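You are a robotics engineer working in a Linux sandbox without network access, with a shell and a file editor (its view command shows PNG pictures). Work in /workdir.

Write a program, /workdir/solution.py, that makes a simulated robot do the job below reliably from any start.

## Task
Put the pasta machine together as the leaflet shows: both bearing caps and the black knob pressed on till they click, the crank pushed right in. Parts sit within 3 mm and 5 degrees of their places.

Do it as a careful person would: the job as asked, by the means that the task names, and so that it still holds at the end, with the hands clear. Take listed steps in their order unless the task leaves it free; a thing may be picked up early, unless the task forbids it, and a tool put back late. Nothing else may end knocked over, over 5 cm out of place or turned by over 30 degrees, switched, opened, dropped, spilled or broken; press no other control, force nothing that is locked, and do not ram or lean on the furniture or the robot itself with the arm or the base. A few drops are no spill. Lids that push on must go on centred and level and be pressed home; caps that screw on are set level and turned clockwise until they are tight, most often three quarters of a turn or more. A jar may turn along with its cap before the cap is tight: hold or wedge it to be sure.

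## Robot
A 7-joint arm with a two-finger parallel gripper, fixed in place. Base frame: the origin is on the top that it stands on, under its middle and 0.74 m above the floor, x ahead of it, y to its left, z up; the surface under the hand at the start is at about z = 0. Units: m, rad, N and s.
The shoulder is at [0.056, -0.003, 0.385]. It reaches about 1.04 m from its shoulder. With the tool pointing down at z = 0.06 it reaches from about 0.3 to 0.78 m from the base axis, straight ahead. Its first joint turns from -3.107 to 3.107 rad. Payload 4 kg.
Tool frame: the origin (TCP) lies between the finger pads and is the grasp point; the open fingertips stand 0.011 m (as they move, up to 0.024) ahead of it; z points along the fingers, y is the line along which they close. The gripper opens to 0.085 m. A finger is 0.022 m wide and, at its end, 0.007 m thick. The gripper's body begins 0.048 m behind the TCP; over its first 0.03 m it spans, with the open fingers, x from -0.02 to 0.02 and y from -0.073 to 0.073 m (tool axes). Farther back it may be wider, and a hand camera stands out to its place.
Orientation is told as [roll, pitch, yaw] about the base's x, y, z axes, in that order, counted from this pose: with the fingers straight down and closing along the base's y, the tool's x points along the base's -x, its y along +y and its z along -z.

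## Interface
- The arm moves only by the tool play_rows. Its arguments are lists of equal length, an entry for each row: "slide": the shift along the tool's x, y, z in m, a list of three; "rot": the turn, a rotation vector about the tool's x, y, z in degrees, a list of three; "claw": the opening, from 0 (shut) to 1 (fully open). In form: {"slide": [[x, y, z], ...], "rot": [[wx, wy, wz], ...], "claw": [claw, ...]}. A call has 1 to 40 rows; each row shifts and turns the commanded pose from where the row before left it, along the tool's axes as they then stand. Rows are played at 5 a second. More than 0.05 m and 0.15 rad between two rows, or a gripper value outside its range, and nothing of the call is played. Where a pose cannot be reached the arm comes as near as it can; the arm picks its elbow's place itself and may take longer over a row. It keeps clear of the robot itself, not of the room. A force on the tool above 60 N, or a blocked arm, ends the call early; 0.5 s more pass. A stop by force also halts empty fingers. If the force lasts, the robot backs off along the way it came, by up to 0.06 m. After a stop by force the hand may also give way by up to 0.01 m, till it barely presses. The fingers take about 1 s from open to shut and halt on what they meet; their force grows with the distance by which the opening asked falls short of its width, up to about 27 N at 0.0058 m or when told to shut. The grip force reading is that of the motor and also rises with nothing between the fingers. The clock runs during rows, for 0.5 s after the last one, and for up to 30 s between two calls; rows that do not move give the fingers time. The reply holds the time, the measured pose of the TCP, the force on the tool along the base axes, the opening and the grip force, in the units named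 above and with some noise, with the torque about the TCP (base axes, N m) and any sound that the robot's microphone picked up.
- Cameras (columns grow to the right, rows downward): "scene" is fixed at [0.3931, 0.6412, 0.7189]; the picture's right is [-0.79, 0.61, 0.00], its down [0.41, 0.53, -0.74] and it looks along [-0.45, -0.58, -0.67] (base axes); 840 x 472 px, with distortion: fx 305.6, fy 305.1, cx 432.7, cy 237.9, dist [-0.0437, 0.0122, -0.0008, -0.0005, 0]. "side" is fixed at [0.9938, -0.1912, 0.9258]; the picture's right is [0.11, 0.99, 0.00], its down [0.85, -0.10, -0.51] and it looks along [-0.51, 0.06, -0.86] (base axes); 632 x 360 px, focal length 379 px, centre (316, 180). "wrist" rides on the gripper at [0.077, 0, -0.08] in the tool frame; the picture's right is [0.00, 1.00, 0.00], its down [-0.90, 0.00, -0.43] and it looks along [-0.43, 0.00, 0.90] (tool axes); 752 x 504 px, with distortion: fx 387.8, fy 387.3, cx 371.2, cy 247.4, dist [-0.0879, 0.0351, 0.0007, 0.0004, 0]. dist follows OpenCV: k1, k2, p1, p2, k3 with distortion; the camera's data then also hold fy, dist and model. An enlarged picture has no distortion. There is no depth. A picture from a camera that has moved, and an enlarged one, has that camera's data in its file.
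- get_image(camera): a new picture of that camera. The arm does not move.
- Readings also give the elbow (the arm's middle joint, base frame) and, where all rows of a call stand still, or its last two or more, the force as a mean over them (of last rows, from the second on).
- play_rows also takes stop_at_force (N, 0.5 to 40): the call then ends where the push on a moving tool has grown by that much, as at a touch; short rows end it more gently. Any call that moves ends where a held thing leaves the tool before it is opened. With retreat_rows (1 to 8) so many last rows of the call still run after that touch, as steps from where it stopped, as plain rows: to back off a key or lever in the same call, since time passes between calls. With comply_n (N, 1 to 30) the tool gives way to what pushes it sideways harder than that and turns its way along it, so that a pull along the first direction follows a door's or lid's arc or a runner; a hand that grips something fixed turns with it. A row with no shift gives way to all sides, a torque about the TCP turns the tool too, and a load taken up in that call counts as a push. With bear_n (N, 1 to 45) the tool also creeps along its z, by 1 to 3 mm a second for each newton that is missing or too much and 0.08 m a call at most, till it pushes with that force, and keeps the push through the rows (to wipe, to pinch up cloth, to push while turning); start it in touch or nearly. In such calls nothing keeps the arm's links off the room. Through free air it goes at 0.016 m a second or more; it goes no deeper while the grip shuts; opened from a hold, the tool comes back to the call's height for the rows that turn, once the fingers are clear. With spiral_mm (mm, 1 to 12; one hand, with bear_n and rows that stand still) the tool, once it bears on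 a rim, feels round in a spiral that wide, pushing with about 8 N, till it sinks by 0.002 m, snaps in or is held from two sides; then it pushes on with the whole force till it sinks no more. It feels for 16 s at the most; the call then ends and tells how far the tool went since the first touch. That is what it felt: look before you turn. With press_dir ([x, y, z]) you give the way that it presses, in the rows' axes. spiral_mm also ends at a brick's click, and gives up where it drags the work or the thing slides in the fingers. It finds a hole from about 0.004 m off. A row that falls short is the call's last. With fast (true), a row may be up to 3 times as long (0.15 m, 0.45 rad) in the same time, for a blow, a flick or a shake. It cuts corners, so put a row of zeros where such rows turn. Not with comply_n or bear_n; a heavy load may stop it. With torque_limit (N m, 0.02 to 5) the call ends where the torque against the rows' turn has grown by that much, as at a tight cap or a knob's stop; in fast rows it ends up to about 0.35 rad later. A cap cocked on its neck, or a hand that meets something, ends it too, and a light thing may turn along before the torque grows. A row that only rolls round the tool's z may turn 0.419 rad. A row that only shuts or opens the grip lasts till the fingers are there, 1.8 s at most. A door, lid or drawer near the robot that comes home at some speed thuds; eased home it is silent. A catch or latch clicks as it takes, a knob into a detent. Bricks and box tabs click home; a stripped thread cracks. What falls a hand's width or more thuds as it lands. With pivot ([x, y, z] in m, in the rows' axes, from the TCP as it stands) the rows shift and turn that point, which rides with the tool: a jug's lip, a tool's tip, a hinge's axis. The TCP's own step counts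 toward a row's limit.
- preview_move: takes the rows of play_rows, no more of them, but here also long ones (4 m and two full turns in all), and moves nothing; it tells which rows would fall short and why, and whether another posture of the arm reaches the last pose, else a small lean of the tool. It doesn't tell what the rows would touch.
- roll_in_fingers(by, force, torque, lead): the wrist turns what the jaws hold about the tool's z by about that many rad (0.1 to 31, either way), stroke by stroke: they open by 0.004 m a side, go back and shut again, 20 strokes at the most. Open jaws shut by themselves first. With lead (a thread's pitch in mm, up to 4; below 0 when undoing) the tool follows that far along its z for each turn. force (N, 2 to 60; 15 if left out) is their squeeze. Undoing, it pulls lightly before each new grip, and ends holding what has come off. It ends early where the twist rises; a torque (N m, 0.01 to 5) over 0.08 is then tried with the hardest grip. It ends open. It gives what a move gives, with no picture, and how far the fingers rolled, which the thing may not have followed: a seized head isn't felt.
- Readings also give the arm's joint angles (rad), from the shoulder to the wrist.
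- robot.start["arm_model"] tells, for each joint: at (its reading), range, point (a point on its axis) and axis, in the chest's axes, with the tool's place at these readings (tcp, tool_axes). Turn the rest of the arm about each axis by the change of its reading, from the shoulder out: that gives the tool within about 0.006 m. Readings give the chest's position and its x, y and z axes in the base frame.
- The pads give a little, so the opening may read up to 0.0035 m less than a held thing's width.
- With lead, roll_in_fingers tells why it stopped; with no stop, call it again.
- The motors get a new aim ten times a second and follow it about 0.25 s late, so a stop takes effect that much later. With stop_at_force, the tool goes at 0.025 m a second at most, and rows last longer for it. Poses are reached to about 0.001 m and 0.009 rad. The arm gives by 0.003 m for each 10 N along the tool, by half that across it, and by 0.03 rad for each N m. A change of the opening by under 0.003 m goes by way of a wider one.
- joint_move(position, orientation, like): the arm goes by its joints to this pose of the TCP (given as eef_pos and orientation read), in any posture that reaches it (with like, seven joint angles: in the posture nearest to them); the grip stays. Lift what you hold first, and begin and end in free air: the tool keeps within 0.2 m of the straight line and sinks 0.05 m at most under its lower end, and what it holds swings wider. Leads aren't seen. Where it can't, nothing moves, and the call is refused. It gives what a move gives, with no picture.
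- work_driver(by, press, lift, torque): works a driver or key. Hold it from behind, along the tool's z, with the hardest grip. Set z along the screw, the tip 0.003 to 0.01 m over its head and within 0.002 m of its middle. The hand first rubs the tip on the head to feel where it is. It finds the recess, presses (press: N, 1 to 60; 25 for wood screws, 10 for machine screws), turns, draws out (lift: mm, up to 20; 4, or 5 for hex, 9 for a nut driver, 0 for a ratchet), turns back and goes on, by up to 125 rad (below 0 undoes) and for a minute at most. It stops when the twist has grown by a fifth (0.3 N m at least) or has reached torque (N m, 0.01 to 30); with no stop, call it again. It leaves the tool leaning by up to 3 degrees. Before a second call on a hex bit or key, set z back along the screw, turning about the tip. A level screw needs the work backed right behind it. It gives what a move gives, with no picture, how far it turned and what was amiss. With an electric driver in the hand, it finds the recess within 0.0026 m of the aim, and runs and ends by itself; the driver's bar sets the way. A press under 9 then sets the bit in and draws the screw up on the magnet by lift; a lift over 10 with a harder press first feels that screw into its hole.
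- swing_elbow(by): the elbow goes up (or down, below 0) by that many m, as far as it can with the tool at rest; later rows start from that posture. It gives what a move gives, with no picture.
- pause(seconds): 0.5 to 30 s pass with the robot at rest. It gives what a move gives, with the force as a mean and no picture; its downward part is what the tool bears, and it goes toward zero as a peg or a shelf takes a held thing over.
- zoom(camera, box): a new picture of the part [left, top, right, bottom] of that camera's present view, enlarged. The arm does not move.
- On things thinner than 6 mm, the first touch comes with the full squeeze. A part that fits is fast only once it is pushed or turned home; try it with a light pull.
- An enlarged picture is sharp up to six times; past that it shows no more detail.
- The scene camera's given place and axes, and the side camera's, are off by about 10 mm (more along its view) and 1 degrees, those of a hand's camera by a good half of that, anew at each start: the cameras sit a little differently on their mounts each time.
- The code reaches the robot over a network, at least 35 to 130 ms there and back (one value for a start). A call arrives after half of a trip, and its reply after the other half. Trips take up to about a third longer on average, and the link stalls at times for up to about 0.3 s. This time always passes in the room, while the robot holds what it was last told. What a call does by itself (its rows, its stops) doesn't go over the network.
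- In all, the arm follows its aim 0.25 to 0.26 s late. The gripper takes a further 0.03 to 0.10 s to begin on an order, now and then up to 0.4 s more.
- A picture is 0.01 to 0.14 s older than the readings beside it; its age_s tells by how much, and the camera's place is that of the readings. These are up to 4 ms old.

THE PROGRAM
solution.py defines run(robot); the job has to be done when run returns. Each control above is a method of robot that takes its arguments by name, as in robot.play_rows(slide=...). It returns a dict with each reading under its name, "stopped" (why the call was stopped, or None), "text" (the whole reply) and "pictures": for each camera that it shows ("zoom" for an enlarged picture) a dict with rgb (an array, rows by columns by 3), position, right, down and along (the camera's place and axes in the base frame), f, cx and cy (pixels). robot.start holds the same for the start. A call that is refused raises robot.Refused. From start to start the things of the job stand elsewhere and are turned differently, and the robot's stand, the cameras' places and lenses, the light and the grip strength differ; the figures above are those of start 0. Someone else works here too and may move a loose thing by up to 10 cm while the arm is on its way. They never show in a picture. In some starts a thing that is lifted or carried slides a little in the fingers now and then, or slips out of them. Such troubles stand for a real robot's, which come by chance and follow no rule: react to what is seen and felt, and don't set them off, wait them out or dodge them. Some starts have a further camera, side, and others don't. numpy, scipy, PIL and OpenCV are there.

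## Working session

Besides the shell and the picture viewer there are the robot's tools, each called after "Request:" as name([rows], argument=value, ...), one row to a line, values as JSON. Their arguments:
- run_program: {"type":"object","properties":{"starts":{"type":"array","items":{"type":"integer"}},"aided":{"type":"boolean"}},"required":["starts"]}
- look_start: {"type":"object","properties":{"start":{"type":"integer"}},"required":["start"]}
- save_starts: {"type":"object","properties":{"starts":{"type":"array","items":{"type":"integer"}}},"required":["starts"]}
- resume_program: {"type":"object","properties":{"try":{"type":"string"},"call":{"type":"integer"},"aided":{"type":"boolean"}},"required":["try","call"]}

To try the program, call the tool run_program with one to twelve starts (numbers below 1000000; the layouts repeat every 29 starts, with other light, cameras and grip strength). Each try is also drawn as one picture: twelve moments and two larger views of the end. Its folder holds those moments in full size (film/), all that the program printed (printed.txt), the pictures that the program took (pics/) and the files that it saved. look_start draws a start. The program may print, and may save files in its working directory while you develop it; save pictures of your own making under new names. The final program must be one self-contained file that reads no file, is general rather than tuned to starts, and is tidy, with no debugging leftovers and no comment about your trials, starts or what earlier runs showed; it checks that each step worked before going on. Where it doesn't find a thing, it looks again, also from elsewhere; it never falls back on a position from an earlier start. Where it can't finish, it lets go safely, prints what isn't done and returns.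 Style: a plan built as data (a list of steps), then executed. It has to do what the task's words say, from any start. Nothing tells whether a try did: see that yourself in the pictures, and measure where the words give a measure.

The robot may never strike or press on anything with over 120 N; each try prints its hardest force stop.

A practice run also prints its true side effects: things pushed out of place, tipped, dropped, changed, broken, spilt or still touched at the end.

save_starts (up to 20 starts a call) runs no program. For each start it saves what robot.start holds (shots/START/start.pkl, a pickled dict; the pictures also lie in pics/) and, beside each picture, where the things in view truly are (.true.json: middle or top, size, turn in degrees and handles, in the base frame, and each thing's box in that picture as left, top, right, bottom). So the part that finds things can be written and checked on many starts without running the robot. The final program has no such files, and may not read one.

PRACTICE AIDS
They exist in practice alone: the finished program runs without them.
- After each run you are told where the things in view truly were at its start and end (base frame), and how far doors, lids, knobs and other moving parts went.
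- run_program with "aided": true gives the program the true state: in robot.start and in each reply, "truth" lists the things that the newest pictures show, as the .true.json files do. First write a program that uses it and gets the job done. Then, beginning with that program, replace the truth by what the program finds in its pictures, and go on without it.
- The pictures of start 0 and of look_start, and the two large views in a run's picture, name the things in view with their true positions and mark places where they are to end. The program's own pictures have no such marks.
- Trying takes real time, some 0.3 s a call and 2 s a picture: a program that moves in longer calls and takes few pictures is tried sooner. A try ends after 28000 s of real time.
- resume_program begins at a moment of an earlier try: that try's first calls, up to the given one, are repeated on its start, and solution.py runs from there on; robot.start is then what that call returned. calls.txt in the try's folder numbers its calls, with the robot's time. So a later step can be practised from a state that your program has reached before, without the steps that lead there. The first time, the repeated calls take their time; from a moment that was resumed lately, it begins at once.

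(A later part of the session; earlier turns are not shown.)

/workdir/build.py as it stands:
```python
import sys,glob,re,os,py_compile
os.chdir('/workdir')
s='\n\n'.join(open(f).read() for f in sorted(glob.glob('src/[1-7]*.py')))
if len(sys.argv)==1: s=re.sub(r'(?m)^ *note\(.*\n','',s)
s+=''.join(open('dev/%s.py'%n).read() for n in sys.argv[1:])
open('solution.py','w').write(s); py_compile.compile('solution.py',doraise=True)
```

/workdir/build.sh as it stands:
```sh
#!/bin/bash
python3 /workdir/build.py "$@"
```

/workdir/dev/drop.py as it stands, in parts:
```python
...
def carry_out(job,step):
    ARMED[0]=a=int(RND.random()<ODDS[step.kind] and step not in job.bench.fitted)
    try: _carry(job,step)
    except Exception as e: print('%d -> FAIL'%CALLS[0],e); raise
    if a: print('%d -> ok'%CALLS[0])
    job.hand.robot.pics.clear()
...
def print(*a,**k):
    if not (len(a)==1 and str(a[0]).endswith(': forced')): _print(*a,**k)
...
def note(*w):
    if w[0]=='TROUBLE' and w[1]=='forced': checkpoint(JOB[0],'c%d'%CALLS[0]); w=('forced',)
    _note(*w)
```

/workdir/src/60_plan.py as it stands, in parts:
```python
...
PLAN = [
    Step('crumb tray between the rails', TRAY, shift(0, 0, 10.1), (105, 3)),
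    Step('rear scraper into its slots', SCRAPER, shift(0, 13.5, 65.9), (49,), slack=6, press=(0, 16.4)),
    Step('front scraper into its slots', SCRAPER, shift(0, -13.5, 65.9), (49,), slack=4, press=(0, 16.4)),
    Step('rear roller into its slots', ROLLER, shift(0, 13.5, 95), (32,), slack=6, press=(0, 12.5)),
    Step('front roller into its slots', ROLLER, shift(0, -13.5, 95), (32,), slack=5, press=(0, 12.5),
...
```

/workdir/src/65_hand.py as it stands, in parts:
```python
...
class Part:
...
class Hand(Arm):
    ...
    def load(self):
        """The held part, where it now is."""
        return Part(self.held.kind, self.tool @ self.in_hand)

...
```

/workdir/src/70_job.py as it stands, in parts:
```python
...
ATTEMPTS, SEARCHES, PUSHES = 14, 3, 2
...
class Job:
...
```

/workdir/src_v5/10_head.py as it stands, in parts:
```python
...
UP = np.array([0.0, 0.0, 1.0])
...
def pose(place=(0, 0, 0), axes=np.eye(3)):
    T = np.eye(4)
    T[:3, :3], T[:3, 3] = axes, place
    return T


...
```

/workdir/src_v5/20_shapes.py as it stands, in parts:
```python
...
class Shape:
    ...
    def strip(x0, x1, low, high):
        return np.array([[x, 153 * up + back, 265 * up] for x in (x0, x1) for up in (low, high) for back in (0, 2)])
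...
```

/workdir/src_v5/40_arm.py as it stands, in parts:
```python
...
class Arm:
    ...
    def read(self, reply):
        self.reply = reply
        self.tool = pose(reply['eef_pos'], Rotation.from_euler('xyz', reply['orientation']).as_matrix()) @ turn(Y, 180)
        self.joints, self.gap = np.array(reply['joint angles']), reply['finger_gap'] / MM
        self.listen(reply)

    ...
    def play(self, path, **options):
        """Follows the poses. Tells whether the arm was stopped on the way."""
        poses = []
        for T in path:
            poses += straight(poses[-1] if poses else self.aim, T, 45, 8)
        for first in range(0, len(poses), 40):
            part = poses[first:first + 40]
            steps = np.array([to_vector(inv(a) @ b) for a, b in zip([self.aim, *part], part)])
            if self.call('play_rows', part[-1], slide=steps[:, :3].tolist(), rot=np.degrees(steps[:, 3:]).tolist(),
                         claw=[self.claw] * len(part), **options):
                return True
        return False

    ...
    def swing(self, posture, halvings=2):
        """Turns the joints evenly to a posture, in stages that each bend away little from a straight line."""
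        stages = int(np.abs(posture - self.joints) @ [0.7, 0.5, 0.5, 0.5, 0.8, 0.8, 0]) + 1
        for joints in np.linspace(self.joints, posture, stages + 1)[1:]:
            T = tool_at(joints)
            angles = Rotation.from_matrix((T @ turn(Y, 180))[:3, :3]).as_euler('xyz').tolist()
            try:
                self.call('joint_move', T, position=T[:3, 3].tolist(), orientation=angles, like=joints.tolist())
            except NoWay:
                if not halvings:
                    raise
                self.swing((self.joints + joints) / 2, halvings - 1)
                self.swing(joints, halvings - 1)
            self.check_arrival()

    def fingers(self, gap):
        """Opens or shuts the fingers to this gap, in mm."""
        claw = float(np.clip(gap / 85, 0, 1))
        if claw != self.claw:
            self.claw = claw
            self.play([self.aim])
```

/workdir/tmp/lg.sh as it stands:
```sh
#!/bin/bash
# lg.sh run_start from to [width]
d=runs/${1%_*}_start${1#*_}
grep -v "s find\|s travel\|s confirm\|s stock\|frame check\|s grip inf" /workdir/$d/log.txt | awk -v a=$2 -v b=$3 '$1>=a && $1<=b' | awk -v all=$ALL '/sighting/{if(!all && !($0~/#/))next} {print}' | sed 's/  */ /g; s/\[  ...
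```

View /workdir/tmp/a.png

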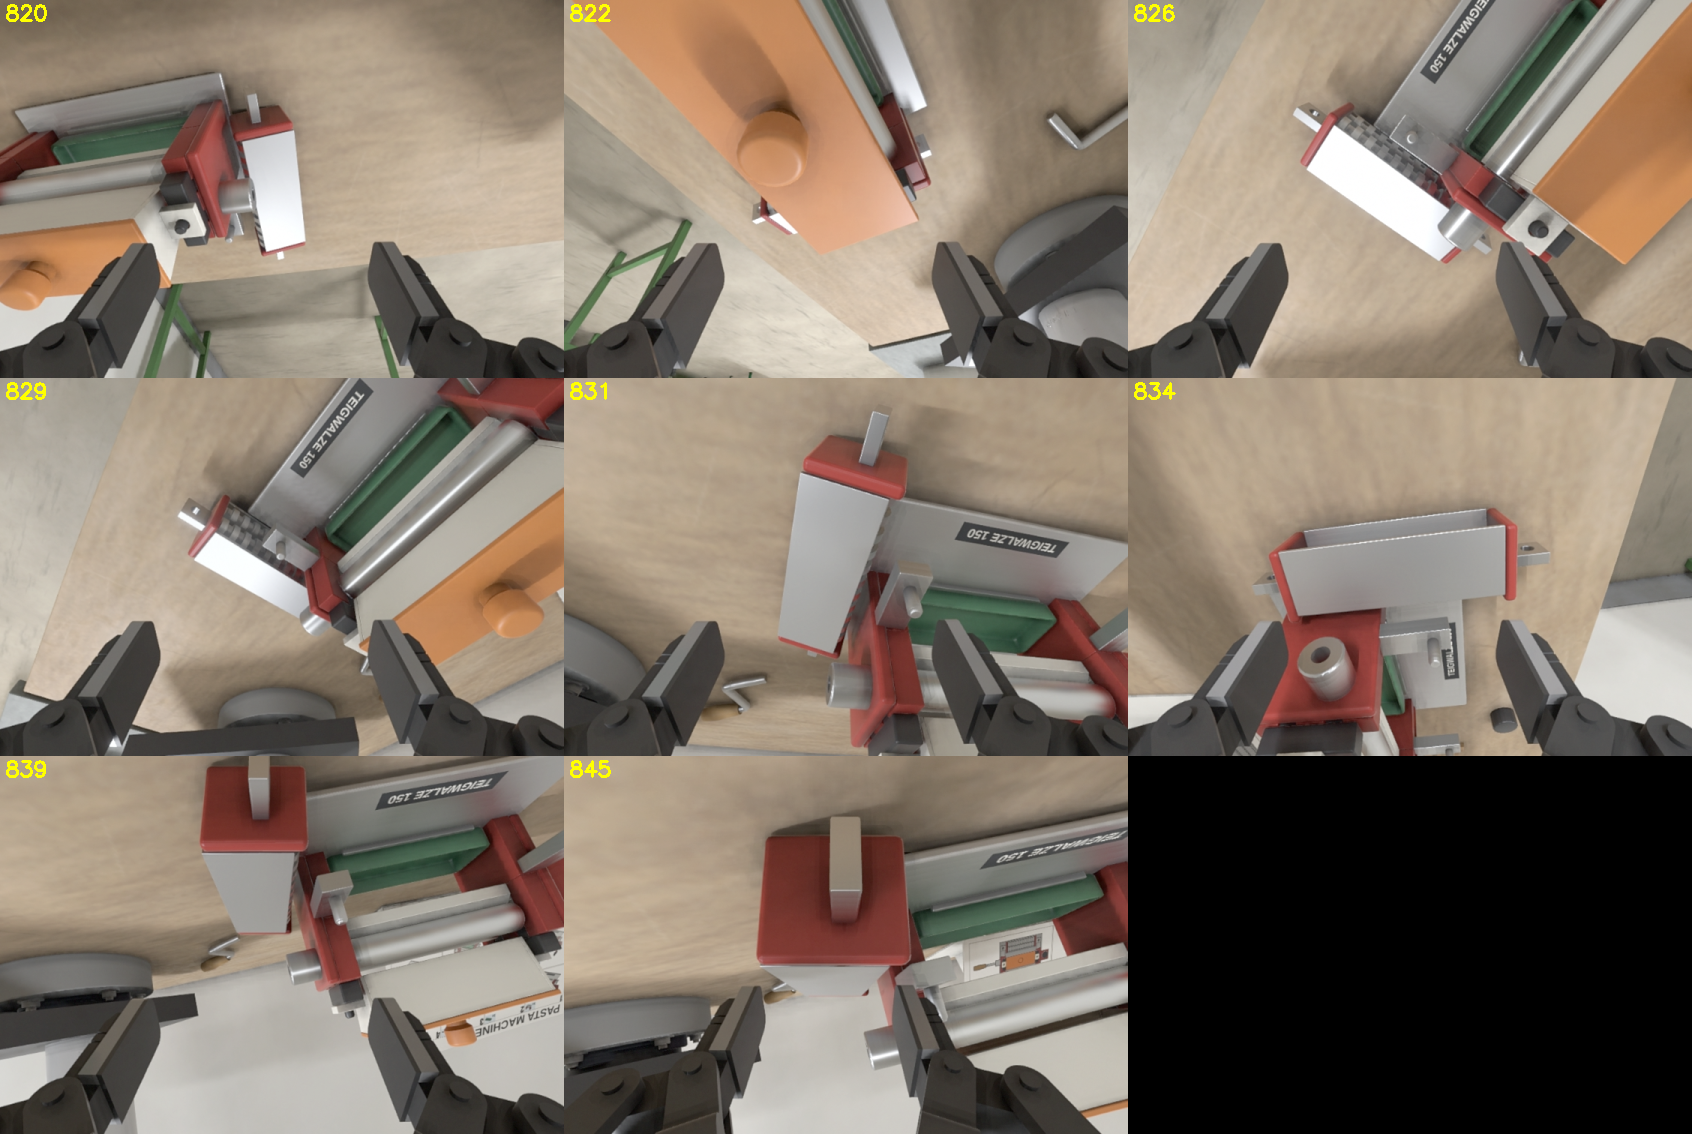

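```bash
cd /workdir; cat > tmp/sq.py <<'EOF'
import sys,glob,cv2,numpy as np
d='/workdir/runs/%s_start%s'%tuple(sys.argv[1].split('_')); ims=[]
fs=sorted(glob.glob(d+'/pics/*_wrist.png'),key=lambda f:int(f.split('/')[-1].split('_')[0]))[1:]
F=dict(zip([int(l.split()[0]) for l in open(d+'/calls.txt') if 'get_image' in l],fs))
for c in map(int,sys.argv[2:]):
    im=(255*(cv2.imread(F[c])/255.)**0.7).astype(np.uint8); im=cv2.resize(im,(470,315),interpolation=cv2.INTER_AREA); cv2.putText(im,str(c),(5,20),0,0.7,(0,255,255),2); ims.append(im)
while len(ims)%4: ims.append(ims[0]*0)
cv2.imwrite('/workdir/tmp/a.png',np.vstack([np.hstack(ims[i:i+4]) for i in range(0,len(ims),4)]))
EOF
python3 tmp/sq.py 042_602 722 728 783 788 794 845 898 902 907 955 1008 1015 1066 1119 1171 1221 1271 1323
```

```text
(no output)
```

View /workdir/tmp/a.png

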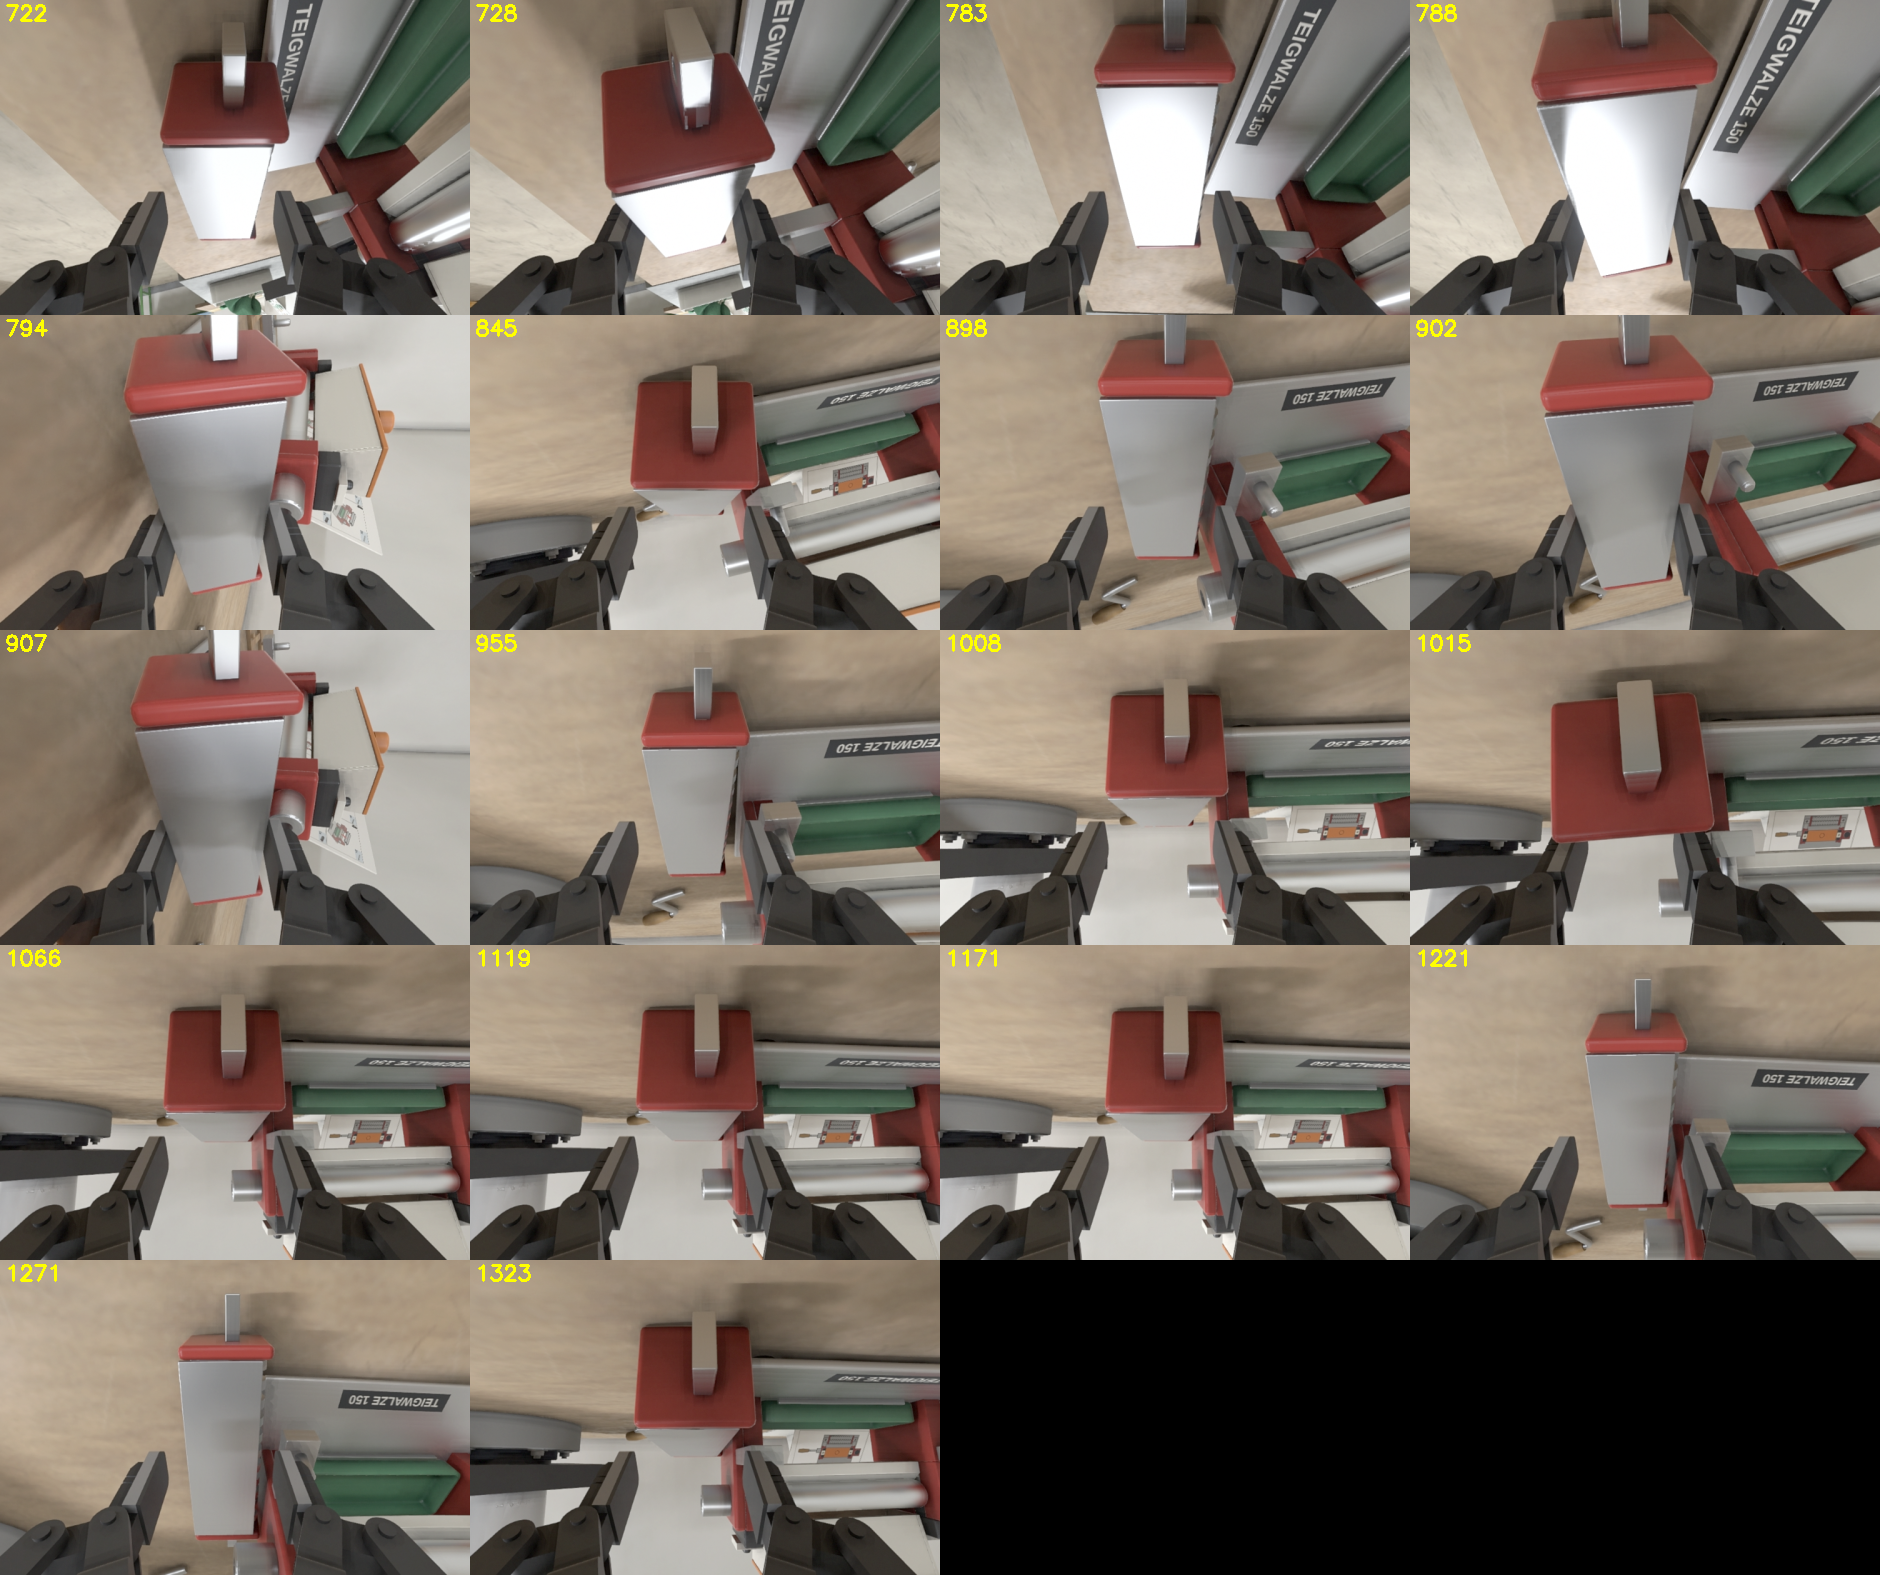

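```bash
cd /workdir; cat dev/dbg.py | sed -n 18,60p; ls -d runs/0[3-4]*_start* | python3 -c "
import sys
print([l.strip() for l in sys.stdin if int(l.split('start')[1])%29==22])"; awk '$1>=722 && $1<=760' runs/042_start602/calls.txt | tr '\n' ';' | sed 's/ s / /g; s/play_rows/p/g; s/joint_move/j/g; s/get_image/IMG/g'
```

```text
        _,kind,found,pictures=words
        for s in found: note('sighting', Part(kind, s.pose), s.evidence, s.share, job.bench.clearance(Part(kind, s.pose).skin), *pictures[:2 * (s is found[0])])
        return
    if words[0]=='STEP': checkpoint(job,[s.title for s in PLAN].index(words[1])+12*(len(job.bench.fitted)==12))
    if words[0]=='TROUBLE': print('%d'%CALLS[0],end=' '); checkpoint(job,'c%d'%CALLS[0])
    if words[0]=='STEP': STEPNAME[0]=words[1][:14]
    for w in words:
        if isinstance(w,Picture):
            im=(255*(w.rgb[:,:,::-1]/255.)**0.7).astype(np.uint8).copy()
            im[w.free==0]//=2
            for p in words:
                if isinstance(p,Part):
                    with contextlib.suppress(Trouble):
                        pts,_,_=outline_in(w,p.kind.shape,p.pose,[(s,T) for s,T in job.bench.things() if s is not p.kind.shape],0.002)
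                        for q in w.project(pts): cv2.circle(im,tuple((q*16).astype(int)),11,(0,255,0),-1,cv2.LINE_AA,4)
            COUNT[0]+=1; cv2.putText(im,'%d %s'%(COUNT[0],words[0]),(5,20),0,0.6,(0,255,255),2)
            cv2.imwrite('o%03d.jpg'%COUNT[0],im,[cv2.IMWRITE_JPEG_QUALITY,88]); out.append('#%d'%COUNT[0])
        else: out.append(fmt(w))
    if words[0] in ('closed','down'): out.append(str(np.array(job.hand.reply['joint angles'])))
    print('%4d %.0fs'%(CALLS[0],job.hand.reply['time_s'] if job else 0),*out,file=LOG,flush=True)
STEPNAME=['']
class Spy:
    def __init__(s,robot): s.robot=robot; s.start=robot.start; s.Refused=robot.Refused; s.pics=[]
    def __getattr__(s,name):
        f=getattr(s.robot,name)
        def g(**k):
            try: r=f(**k); CALLS[0]+=1
            except s.Refused as e: note('REFUSED',name,str(e)[:300],np.array(k.get('like',[]))); raise
            if r.get('stopped') and 'as was asked' not in r['stopped']: note('STOPPED',r['text'],np.array(r['eef_pos']),np.array(r['joint angles']))
            elif 'heard' in r['text']: note('HEARD',[l for l in r['text'].split('\n') if 'heard' in l])
            if name=='get_image' and JOB[0]:
                h=JOB[0].hand; d=dict(r['pictures'][k['camera']]); d['rgb']=cv2.imencode('.jpg',d['rgb'],[cv2.IMWRITE_JPEG_QUALITY,95])[1]
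                s.pics.append(dict(call=CALLS[0],data=d,tool=h.tool,gap=h.gap,truth=r.get('truth'),mount=h.mount,state=state(JOB[0])))
            return r
        return g
KINDS={k.name:k for k in PLAINEST_FIRST}
def from_truth(t):
    c=np.array(t['centre']); yaw=t['yaw']; base=pose([c[0],c[1],0])
    if t['name']=='pasta machine frame': return base@turn(Z,yaw)@shift(8.8,20)
    if t['name']=='leaflet': return base@turn(Z,yaw)@shift(0,-96.5)
    if t['name']=='crank': return base@turn(Z,yaw)@shift(-62.8,-36.4)@CRANK.rests[0]
    if t['name']=='steel roller': return base@turn(Z,yaw+90)@ROLLER.rests[0]
    return base@turn(Z,yaw)
['runs/033_start225', 'runs/042_start602']
722 1412.2 IMG;723 1414.2 p;724 1415.1 p;725 1415.9 p;726 1417.6 p;727 1419.2 p;728 1419.3 IMG;729 1427.3 p;730 1429.9 p;731 1432.4 j;732 1434.6 j;733 1436.5 p;734 1436.5 IMG;735 1438.5 j;736 1441.2 j;737 1441.3 IMG;738 1444.0 j;739 1444.3 IMG;740 1451.3 j;741 1454.7 j;742 1454.8 IMG;743 1457.7 j;744 1460.0 j;745 1460.2 IMG;746 1462.9 j;747 1465.2 j;748 1465.3 IMG;749 1468.2 j;750 1470.6 j;751 1470.8 IMG;752 1473.8 j;753 1473.9 IMG;754 1476.7 j;755 1479.1 j;756 1479.2 IMG;757 1502.8 j;758 1508.8 j;759 1508.9 IMG;760 1511.8 j;
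```

```bash
cd /workdir; ls runs/033_start225/*.pkl | head -20; cat > dev/mid.py <<'EOF'

def _run(robot):
    job=Job(robot); hand=job.hand; bench=job.bench
    hand.claw=1.0 if hand.gap>84 else hand.gap/85
    bench.fitted=PLAN[:MID['k']]
    bench.table=pickle.load(open(MID['state'],'rb'))['table']
    for name,place in MID['astray']: bench.astray.append(Part(KINDS[name],pose(place)))
    def show(tag,kind):
        r=robot.zoom(camera='scene',box=MID['box']); cv2.imwrite('z%04d_%s.jpg'%(CALLS[0],tag),r['pictures']['zoom']['rgb'][:,:,::-1])
        note('truth',tag,[(t['centre'],t['yaw'],t['tilt']) for t in r.get('truth') or [] if t['name']==kind.name])
    let_go=hand.let_go
    def watched(slack,distance=20):
        kind=hand.held.kind
        show('a',kind); hand.fingers(hand.width+slack); show('b',kind); let_go(slack,distance); show('c',kind)
    if MID.get('watch'): hand.let_go=watched
    global ATTEMPTS; ATTEMPTS=MID.get('attempts',ATTEMPTS)
    for step in PLAN[MID['k']:MID['upto']]:
        note('STEP',step.title)
        try: job.carry_out(step); print('done',step.title)
        except Trouble as e: print('GIVE UP',e); break
EOF
cat > dev/m602.py <<'EOF'

MID=dict(k=9,upto=10,state='/workdir/runs/033_start225/state_9.pkl',astray=[('noodle attachment',(0.50,-0.07,0))],box=[240,130,440,280],watch=True,attempts=3)
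EOF
python3 - <<'EOF'
import json,numpy as np
d=json.load(open('/workdir/runs/042_start602/pics/000_scene.json')); print({k:v for k,v in d.items()})
C=np.array([d['right'],d['down'],d['along']])
for p in ([0.381,-0.051,0.03],[0.30,0.02,0.03],[0.435,-0.18,0.1]):
    q=C@(np.array(p)-d['position']); print(q[:2]/q[2]*d['f']+[d['cx'],d['cy']])
EOF
```

```text
runs/033_start225/pics.pkl
runs/033_start225/state_0.pkl
runs/033_start225/state_1.pkl
runs/033_start225/state_10.pkl
runs/033_start225/state_11.pkl
runs/033_start225/state_2.pkl
runs/033_start225/state_3.pkl
runs/033_start225/state_4.pkl
runs/033_start225/state_5.pkl
runs/033_start225/state_6.pkl
runs/033_start225/state_7.pkl
runs/033_start225/state_8.pkl
runs/033_start225/state_9.pkl
runs/033_start225/state_c526.pkl
{'position': [0.4026, -0.4953, 0.7149], 'right': [0.878, -0.4787, 0.0], 'down': [-0.4482, -0.8221, -0.351], 'along': [0.168, 0.3082, -0.9364], 'f': 418.5, 'cx': 432.7, 'cy': 237.9, 'fy': 417.7, 'dist': [-0.0437, 0.0122, -0.0008, -0.0005, 0], 'model': 'radial', 'age_s': 0.046}
[307.55099121 175.67535725]
[252.6906207  164.53844361]
[357.13994817 202.18254904]
```

```bash
cd /workdir; sed -i 's/box=\[240,130,440,280\]/box=[215,105,385,235]/' dev/m602.py; ./build.sh dbg mid m602; tail -5 solution.py
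```

```text
        note('STEP',step.title)
        try: job.carry_out(step); print('done',step.title)
        except Trouble as e: print('GIVE UP',e); break

MID=dict(k=9,upto=10,state='/workdir/runs/033_start225/state_9.pkl',astray=[('noodle attachment',(0.50,-0.07,0))],box=[215,105,385,235],watch=True,attempts=3)
```

Request:
resume_program(try="042_start602", call=775, aided=true)

```text
start 602: the program ran to its end; ended at 1536 s after 0 calls; force stops 0; side effects: none; picture: runs/043_start602/film.png
truly, at the start (base frame, m): crumb tray middle [0.331, 0.144, 0.01], turned 135.0 degrees; scraper middle [0.782, -0.302, 0.012], turned 135.0 degrees; steel roller middle [0.691, -0.344, 0.02], turned 42.0 degrees; scraper middle [0.726, -0.299, 0.012], turned 136.0 degrees; steel roller middle [0.647, -0.385, 0.02], turned 42.0 degrees; hopper middle [0.565, -0.459, 0.023], turned 119.0 degrees; hopper lid middle [0.317, 0.053, 0.017], turned 135.0 degrees; noodle attachment middle [0.224, 0.005, 0.026], turned 141.0 degrees; crank middle [0.123, -0.186, 0.009], turned 160.0 degrees; bearing cap middle [0.566, -0.098, 0.021], turned -117.0 degrees; bearing cap middle [0.503, -0.047, 0.021], turned -141.0 degrees; gap knob middle [0.65, -0.187, 0.01], turned -18.0 degrees; pasta machine frame middle [0.455, -0.173, 0.058], turned 135.0 degrees; roller rest middle [0.669, -0.364, 0.007], turned 132.0 degrees; leaflet middle [0.4, -0.568, 0.133], turned 128.0 degrees
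truly, at the end (base frame, m): crumb tray middle [0.435, -0.18, 0.02], turned -45.0 degrees; scraper middle [0.445, -0.171, 0.078], turned -45.0 degrees; steel roller middle [0.444, -0.17, 0.095], turned -135.0 degrees; scraper middle [0.424, -0.189, 0.078], turned 135.0 degrees; steel roller middle [0.424, -0.189, 0.095], turned 45.0 degrees; hopper middle [0.434, -0.18, 0.136], turned 135.0 degrees; hopper lid middle [0.435, -0.18, 0.169], turned -45.0 degrees; noodle attachment middle [0.492, -0.045, 0.024], turned -36.0 degrees; crank middle [0.123, -0.186, 0.009], turned 160.0 degrees; bearing cap middle [0.375, -0.121, 0.122], turned 135.0 degrees; bearing cap middle [0.494, -0.24, 0.122], turned 135.0 degrees; gap knob middle [0.65, -0.187, 0.01], turned -18.0 degrees; pasta machine frame middle [0.455, -0.173, 0.058], turned 135.0 degrees; roller rest middle [0.669, -0.364, 0.007], turned 132.0 degrees
0 noodle attachment onto the front pins: matmul: Input operand 0 does not have enough dimensions (has 0, gufunc core with signature (n?,k),(k,m?)->(n?,m?) requires 1)
0 noodle attachment onto the front pins: matmul: Input operand 0 does not have enough dimensions (has 0, gufunc core with signature (n?,k),(k,m?)->(n?,m?) requires 1)
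0 noodle attachment onto the front pins: matmul: Input operand 0 does not have enough dimensions (has 0, gufunc core with signature (n?,k),(k,m?)->(n?,m?) requires 1)
GIVE UP all attempts are used up
```

```bash
cd /workdir; sed -i "s|    bench.table=pickle.load(open(MID\['state'\],'rb'))\['table'\]|    old=pickle.load(open(MID['state'],'rb')); bench.table=old['table']; bench.frame=old['frame']|" dev/mid.py; grep -n "old" dev/mid.py; python3 -c "
import pickle;d=pickle.load(open('runs/033_start225/state_9.pkl','rb'));print(d['table'],d['frame'])"; ./build.sh dbg mid m602
```

```text
6:    old=pickle.load(open(MID['state'],'rb')); bench.table=old['table']; bench.frame=old['frame']
(array([[-7.09713720e-01, -7.04490195e-01,  2.45046534e-06,
         4.34735537e-01],
       [ 7.04490195e-01, -7.09713720e-01,  5.59358048e-06,
        -1.80438596e-01],
       [-2.20149373e-06,  5.69616962e-06,  1.00000000e+00,
        -1.50409216e-05],
       [ 0.00000000e+00,  0.00000000e+00,  0.00000000e+00,
         1.00000000e+00]]), array([-0.42203534, -0.18292014]), array([0.38051848, 0.38760786])) [[-7.07298908e-01 -7.06914566e-01  2.25539985e-04  4.34562023e-01]
 [ 7.06914594e-01 -7.07298911e-01  7.76482342e-05 -1.80378735e-01]
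 [ 1.04633518e-04  2.14358019e-04  9.99999972e-01  1.00803421e-04]
 [ 0.00000000e+00  0.00000000e+00  0.00000000e+00  1.00000000e+00]]
```

Request:
resume_program(try="042_start602", call=775, aided=true)

```text
start 602: the program ran to its end; ended at 1993 s after 168 calls; force stops 0; side effects: none; picture: runs/044_start602/film.png
truly, at the start (base frame, m): crumb tray middle [0.331, 0.144, 0.01], turned 135.0 degrees; scraper middle [0.782, -0.302, 0.012], turned 135.0 degrees; steel roller middle [0.691, -0.344, 0.02], turned 42.0 degrees; scraper middle [0.726, -0.299, 0.012], turned 136.0 degrees; steel roller middle [0.647, -0.385, 0.02], turned 42.0 degrees; hopper middle [0.565, -0.459, 0.023], turned 119.0 degrees; hopper lid middle [0.317, 0.053, 0.017], turned 135.0 degrees; noodle attachment middle [0.224, 0.005, 0.026], turned 141.0 degrees; crank middle [0.123, -0.186, 0.009], turned 160.0 degrees; bearing cap middle [0.566, -0.098, 0.021], turned -117.0 degrees; bearing cap middle [0.503, -0.047, 0.021], turned -141.0 degrees; gap knob middle [0.65, -0.187, 0.01], turned -18.0 degrees; pasta machine frame middle [0.455, -0.173, 0.058], turned 135.0 degrees; roller rest middle [0.669, -0.364, 0.007], turned 132.0 degrees; leaflet middle [0.4, -0.568, 0.133], turned 128.0 degrees
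truly, at the end (base frame, m): crumb tray middle [0.435, -0.18, 0.02], turned -45.0 degrees; scraper middle [0.445, -0.171, 0.078], turned -45.0 degrees; steel roller middle [0.444, -0.17, 0.095], turned -135.0 degrees; scraper middle [0.425, -0.19, 0.078], turned 135.0 degrees; steel roller middle [0.424, -0.19, 0.095], turned 45.0 degrees; hopper middle [0.434, -0.18, 0.136], turned 135.0 degrees; hopper lid middle [0.435, -0.18, 0.169], turned -45.0 degrees; noodle attachment middle [0.383, -0.053, 0.029], turned 45.0 degrees; crank middle [0.123, -0.186, 0.009], turned 160.0 degrees; bearing cap middle [0.376, -0.121, 0.122], turned 135.0 degrees; bearing cap middle [0.494, -0.24, 0.122], turned 135.0 degrees; gap knob middle [0.65, -0.187, 0.01], turned -18.0 degrees; pasta machine frame middle [0.456, -0.173, 0.058], turned 135.0 degrees
129 noodle attachment onto the front pins: there is no way to hold it
168 noodle attachment onto the front pins: there is no way to hold it
GIVE UP all attempts are used up
```

```bash
cd /workdir; tmp/lg.sh 044_602 0 200 330; cd runs/044_start602; ls z*; python3 -c "
import glob,cv2,numpy as np
ims=[cv2.resize(cv2.imread(f),(600,459)) for f in sorted(glob.glob('z*.jpg'))]
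cv2.imwrite('/workdir/tmp/a.png',np.hstack(ims[:3]))"
```

```text
 0 1536s STEP noodle attachment onto the front pins
 15 1568s frame 3 <[434.68 -179.97 -0.] [-0. -0. 135.39]> [[2.61 1.6 0.94] [0.37 1. -0.06]] 0.78
 31 1605s frame 9 <[434.47 -179.95 0.01] [-0. -0.01 135.02]> [[4.3 1.44 1.03] [0.33 0.74 0.32]] 0.77
 48 1643s sighting noodle attachment<[506.3 -24.01 23.64] [-89.5 -0.03 143.97]> 593.60 0.79 -0.23 #1 #2
 67 1704s sighting noodle attachment<[506.6 -24.02 23.81] [-89.82 -0.13 143.94]> 859.02 0.78 -0.20 #3 #4
 67 1704s grip 4.79 2.77 <[-4.25 0. 52.85] [180. -15. 0.]> [0.08 0.85 0. 2.14 0.46 0.39 -2.88] [0.01 0.82 0. 1.89 0.76 0.63 -1.42]
 67 1704s righting noodle attachment<[506.6 -24.02 23.81] [-89.82 -0.13 143.94]> 1088 12.84 2.94 <[-1.79 -28.17 22.2] [90. 0. 170.]> 44.50 21.88 <[0. 0. 0.] [0. 0. 0.]> 0 <[0.53 3. 14.35] [-23.68 4.05 -0.85]>
 70 1741s look noodle attachment<[506.43 -23.79 23.94] [-89.83 -0.12 143.97]> #5 0.97 [[-0.16 0.23 0.13] [-0. -0.01 0.02]]
 75 1746s look noodle attachment<[506.69 -24.05 24.11] [-89.84 -0.06 144.08]> #6 0.92 [[0.3 -0.29 0.16] [-0.03 -0.05 0.11]]
 80 1752s closed 47.60 23.00 [-2.6, -2.5, 3.3] [[-0.77 0.57 -0.43] [-0.65 0.09 -0.05]] [-0.14 0.93 0.02 1.72 -0.14 0.65 -0.36]
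 82 1754s held noodle attachment<[507.12 -21.31 30.13] [-94.62 0.1 144.84]> #7 0.74 [[0.66 -0.97 3.36] [4.31 0.21 -1.47]] 44.60 [-0.5, 0.1, -4.0]
 82 1754s grip 4.83 2.77 <[-4.25 0. 52.85] [180. -15. 0.]> [0.08 0.85 0. 2.14 0.46 0.39 -2.88] [0.01 0.82 0. 1.89 0.76 0.63 -1.42]
 88 1776s held noodle attachment<[361.29 -30.37 34.36] [-30.28 4.2 -135.98]> #8 0.95 [[0.13 0.07 -0.05] [6.57 -0.33 -0.93]] 44.40 [-0.3, -0.3, -4.9]
 90 1780s aside False <[364.2 -32.09 15.] [-23.66 4.12 -135.65]> <[363.32 -31.84 16.86] [-24.48 4.09 -135.74]> stopped in row 4: TOUCH
 91 1780s truth a [([0.37, -0.041, 0.04], 44.0, 25)]
 93 1781s truth b [([0.379, -0.051, 0.029], 45.0, 82)]
 93 1781s open 54.40 [-1.5, -0.7, 2.9] 
 95 1783s truth c [([0.383, -0.053, 0.029], 45.0, 90)]
 114 1815s sighting noodle attachment<[364.65 -34.75 29.23] [-89.91 -4.18 -134.8]> 514.60 0.64 0.25 #9 #10
 129 1866s sighting noodle attachment<[364.92 -35.29 28.95] [-89.4 -3.99 -134.82]> 514.26 0.55 -0.47 #11 #12
 129 1866s TROUBLE there is no way to hold it 
 153 1942s sighting noodle attachment<[364.66 -34.75 29.15] [-89.97 -4.14 -134.78]> 468.72 0.59 0.26 #13 #14
 168 1993s sighting noodle attachment<[364.94 -35.23 29.37] [-90.01 -3.97 -134.85]> 488.44 0.53 -0.18 #15 #16
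 168 1993s TROUBLE there is no way to hold it 
z0091_a.jpg
z0093_b.jpg
z0095_c.jpg
```

View /workdir/tmp/a.png

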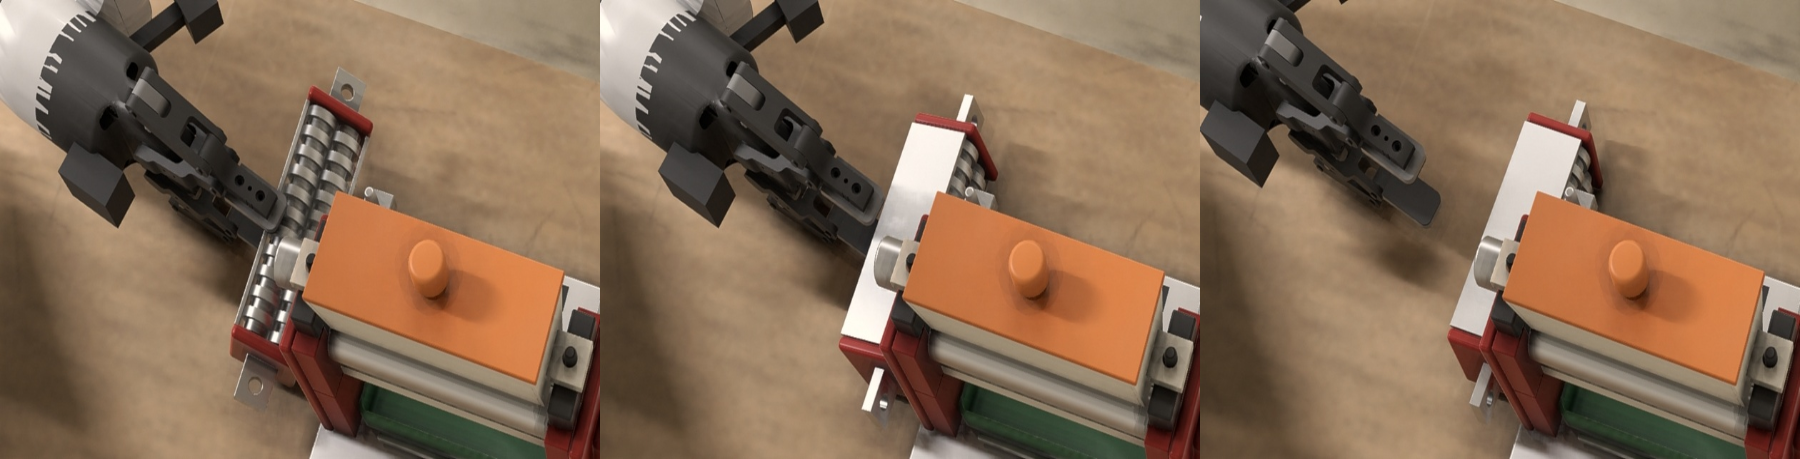

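```bash
cd /workdir; cat > tmp/as.py <<'EOF'
import glob,re,numpy as np
from scipy.spatial.transform import Rotation as R
def poses(l): return [(np.array(a.split(),float),R.from_euler('xyz',np.array(b.split(),float),degrees=True).as_matrix()) for a,b in re.findall(r'<\[([^\]]*)\] \[([^\]]*)\]>',l)]
for f in sorted(glob.glob('runs/0[2-4]*/log.txt')):
    L=open(f).read().split('\n')
    for i,l in enumerate(L):
        if ' aside False' in l:
            P=poses(l)
            if len(P)<2: continue
            held=[x for x in L[:i] if ' held ' in x][-1]; name=held.split(' held ')[1].split('<')[0]
            nxt=[x for x in L[i:i+40] if 'sighting '+name in x and '#' in x]
            up=P[1][1][2]; s=poses(nxt[0])[0][1][2] if nxt else None
            print(f[5:18],l.split()[0],name[:8],'up goal',np.round(P[0][1][2],2),'got',np.round(up,2),'dz %.1f'%(P[1][0][2]-P[0][0][2]),'TOUCH' in l,'->',None if s is None else np.round(s,2))
EOF
python3 tmp/as.py
```

```text
026_start0/lo 98 crumb tr up goal [ 0.87  0.   -0.5 ] got [ 0.87  0.   -0.5 ] dz 1.4 False -> None
026_start1/lo 83 gap knob up goal [ 0.97  0.   -0.26] got [ 0.97  0.01 -0.26] dz 0.4 False -> [-0.98 -0.18  0.05]
026_start1/lo 148 gap knob up goal [ 0.82  0.   -0.57] got [ 0.82 -0.   -0.57] dz 0.1 False -> [-0.    0.01  1.  ]
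026_start1/lo 206 hopper up goal [0.09 0.87 0.49] got [0.09 0.87 0.49] dz -0.1 False -> [ 0.   -0.98  0.19]
026_start1/lo 263 hopper up goal [0.26 0.22 0.94] got [0.26 0.22 0.94] dz 1.2 False -> [-0.   -0.98  0.19]
026_start1/lo 325 hopper l up goal [-0.47  0.88  0.05] got [-0.46  0.89  0.05] dz 0.1 False -> None
026_start2/lo 53 noodle a up goal [-0.21  0.91  0.37] got [-0.21  0.91  0.36] dz 1.4 False -> None
026_start2/lo 309 hopper up goal [ 0.82  0.   -0.57] got [ 0.82  0.   -0.58] dz 1.4 False -> None
026_start3/lo 75 noodle a up goal [-0.97 -0.01 -0.26] got [-0.97 -0.01 -0.26] dz 0.2 False -> [-0.01 -1.   -0.  ]
026_start3/lo 139 noodle a up goal [-0.09 -0.24 -0.97] got [-0.08 -0.24 -0.97] dz 0.2 False -> None
026_start3/lo 373 crumb tr up goal [-0.17  0.87  0.47] got [-0.17  0.87  0.47] dz 1.1 False -> [-0.02 -0.03  1.  ]
026_start3/lo 431 crumb tr up goal [-0.25  0.87  0.43] got [-0.25  0.87  0.43] dz 2.8 True -> [ 0.03 -0.08  1.  ]
026_start3/lo 485 crumb tr up goal [0.11 0.77 0.63] got [0.11 0.77 0.63] dz 1.8 False -> [0.03 0.06 1.  ]
027_start0/lo 52 crumb tr up goal [-0.91  0.   -0.42] got [-0.9   0.   -0.43] dz 0.5 False -> [-0.   -0.03 -1.  ]
027_start1/lo 53 gap knob up goal [ 0.97 -0.   -0.26] got [ 0.97 -0.   -0.26] dz 0.0 False -> [-0.99 -0.14 -0.01]
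027_start1/lo 114 gap knob up goal [ 0.34 -0.   -0.94] got [ 0.34 -0.   -0.94] dz -0.2 False -> [ 0.01 -0.   -1.  ]
027_start1/lo 183 gap knob up goal [ 0.49  0.87 -0.09] got [ 0.49  0.87 -0.09] dz 0.1 False -> [-0.3  -0.95  0.  ]
027_start1/lo 315 hopper up goal [0.09 0.87 0.49] got [0.09 0.87 0.49] dz -0.2 False -> [-0.    0.98  0.19]
027_start1/lo 433 hopper l up goal [-0.32  0.94  0.12] got [-0.32  0.94  0.12] dz 0.1 False -> [ 0.17 -0.35  0.92]
027_start1/lo 536 hopper l up goal [0.45 0.89 0.06] got [0.45 0.89 0.06] dz 0.6 False -> [-0.  0.  1.]
027_start2/lo 52 noodle a up goal [-0.21  0.91  0.37] got [-0.2   0.91  0.37] dz 1.1 False -> [-0.   -0.01  1.  ]
027_start3/lo 52 noodle a up goal [-0.71  0.01  0.71] got [-0.71  0.01  0.71] dz 0.7 False -> [0.32 0.23 0.92]
027_start3/lo 264 crumb tr up goal [-0.17  0.87  0.47] got [-0.17  0.87  0.47] dz 2.6 True -> [-0.    0.03  1.  ]
027_start3/lo 322 crumb tr up goal [-0.17  0.87  0.47] got [-0.17  0.87  0.47] dz 1.3 False -> [0.01 0.01 1.  ]
027_start3/lo 379 crumb tr up goal [-0.17  0.87  0.47] got [-0.17  0.87  0.47] dz 1.0 False -> [0.   0.02 1.  ]
030_start100/ 194 scraper up goal [ 1.    0.01 -0.09] got [ 1.    0.01 -0.09] dz -0.3 False -> [ 0.   -1.   -0.02]
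030_start100/ 252 scraper up goal [-0.11 -0.63  0.77] got [-0.11 -0.64  0.76] dz 0.4 False -> [-0.  1. -0.]
030_start100/ 314 scraper up goal [-0.11 -0.63  0.77] got [-0.11 -0.63  0.77] dz -0.2 False -> [ 0.   -1.   -0.01]
030_start100/ 372 scraper up goal [0.1  0.57 0.82] got [0.1  0.56 0.82] dz -0.1 False -> [ 0. -1. -0.]
030_start100/ 433 scraper up goal [0.11 0.63 0.77] got [0.11 0.63 0.76] dz 0.3 False -> [ 0. -1. -0.]
030_start100/ 492 scraper up goal [0.1  0.56 0.82] got [0.1  0.56 0.82] dz 0.5 False -> [ 0.   -1.   -0.01]
030_start100/ 552 scraper up goal [0.11 0.63 0.77] got [0.11 0.63 0.77] dz -0.1 False -> [ 0.   -1.    0.02]
030_start100/ 610 scraper up goal [-0.1  -0.56  0.82] got [-0.1  -0.57  0.82] dz 0.4 False -> [ 0.   -1.   -0.01]
030_start100/ 670 scraper up goal [0.11 0.63 0.77] got [0.11 0.63 0.76] dz -0.5 False -> [ 0.   -1.   -0.01]
030_start100/ 731 scraper up goal [-0.1  -0.57  0.82] got [-0.1  -0.57  0.82] dz 0.3 False -> [-0.  1. -0.]
030_start100/ 791 scraper up goal [-0.1  -0.57  0.82] got [-0.1  -0.57  0.82] dz 0.5 False -> [ 0. -1. -0.]
030_start100/ 851 scraper up goal [-0.11 -0.63  0.77] got [-0.11 -0.64  0.76] dz 0.0 False -> [-0.    1.   -0.01]
030_start100/ 910 scraper up goal [0.11 0.63 0.77] got [0.11 0.63 0.77] dz 0.3 False -> None
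030_start101/ 556 hopper l up goal [-1.    0.01  0.09] got [-1.    0.01  0.09] dz 0.4 False -> [0.   0.01 1.  ]
030_start102/ 218 scraper up goal [-0.14 -0.4   0.91] got [-0.14 -0.4   0.91] dz -0.2 False -> [ 0.    1.   -0.01]
030_start103/ 114 crumb tr up goal [ 0.07 -0.42  0.91] got [ 0.07 -0.41  0.91] dz 1.4 False -> [-0.01  0.01  1.  ]
031_start102/ 455 bearing  up goal [-1.  0. -0.] got [-1.  0.  0.] dz -0.2 True -> [ 1.   -0.   -0.01]
031_start103/ 657 noodle a up goal [0.14 0.38 0.91] got [0.13 0.38 0.92] dz 0.8 True -> [-0.    0.97  0.23]
031_start103/ 780 noodle a up goal [ 0.81 -0.01  0.59] got [ 0.81 -0.01  0.59] dz 0.6 False -> [ 0.   -0.01  1.  ]
032_start218/ 181 scraper up goal [0.16 0.43 0.89] got [0.15 0.43 0.89] dz 0.2 False -> [0. 1. 0.]
032_start218/ 340 scraper up goal [ 0. -1.  0.] got [-0. -1.  0.] dz -0.4 True -> [-0.    1.   -0.04]
033_start220/ 151 scraper up goal [ 0. -1.  0.] got [-0. -1. -0.] dz 0.2 True -> [ 0. -1. -0.]
037_start325/ 22 noodle a up goal [-0.05  0.2   0.98] got [-0.05  0.2   0.98] dz 0.1 False -> [0. 0. 1.]
041_start502/ 666 noodle a up goal [-0.52 -0.62  0.59] got [-0.52 -0.62  0.59] dz 2.3 True -> [ 0.06  0.02 -1.  ]
041_start502/ 725 noodle a up goal [ 0.54 -0.61  0.59] got [ 0.53 -0.6   0.59] dz 2.9 True -> [-0.37  0.88  0.31]
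041_start502/ 806 noodle a up goal [0.09 0.4  0.91] got [0.09 0.4  0.91] dz 1.0 False -> [-0. -1.  0.]
041_start502/ 994 noodle a up goal [ 0.81 -0.    0.59] got [ 0.8 -0.   0.6] dz 2.9 True -> [0. 0. 1.]
044_start602/ 90 noodle a up goal [-0.07 -0.4   0.91] got [-0.07 -0.41  0.91] dz 1.9 True -> [ 0.07 -1.    0.  ]
```

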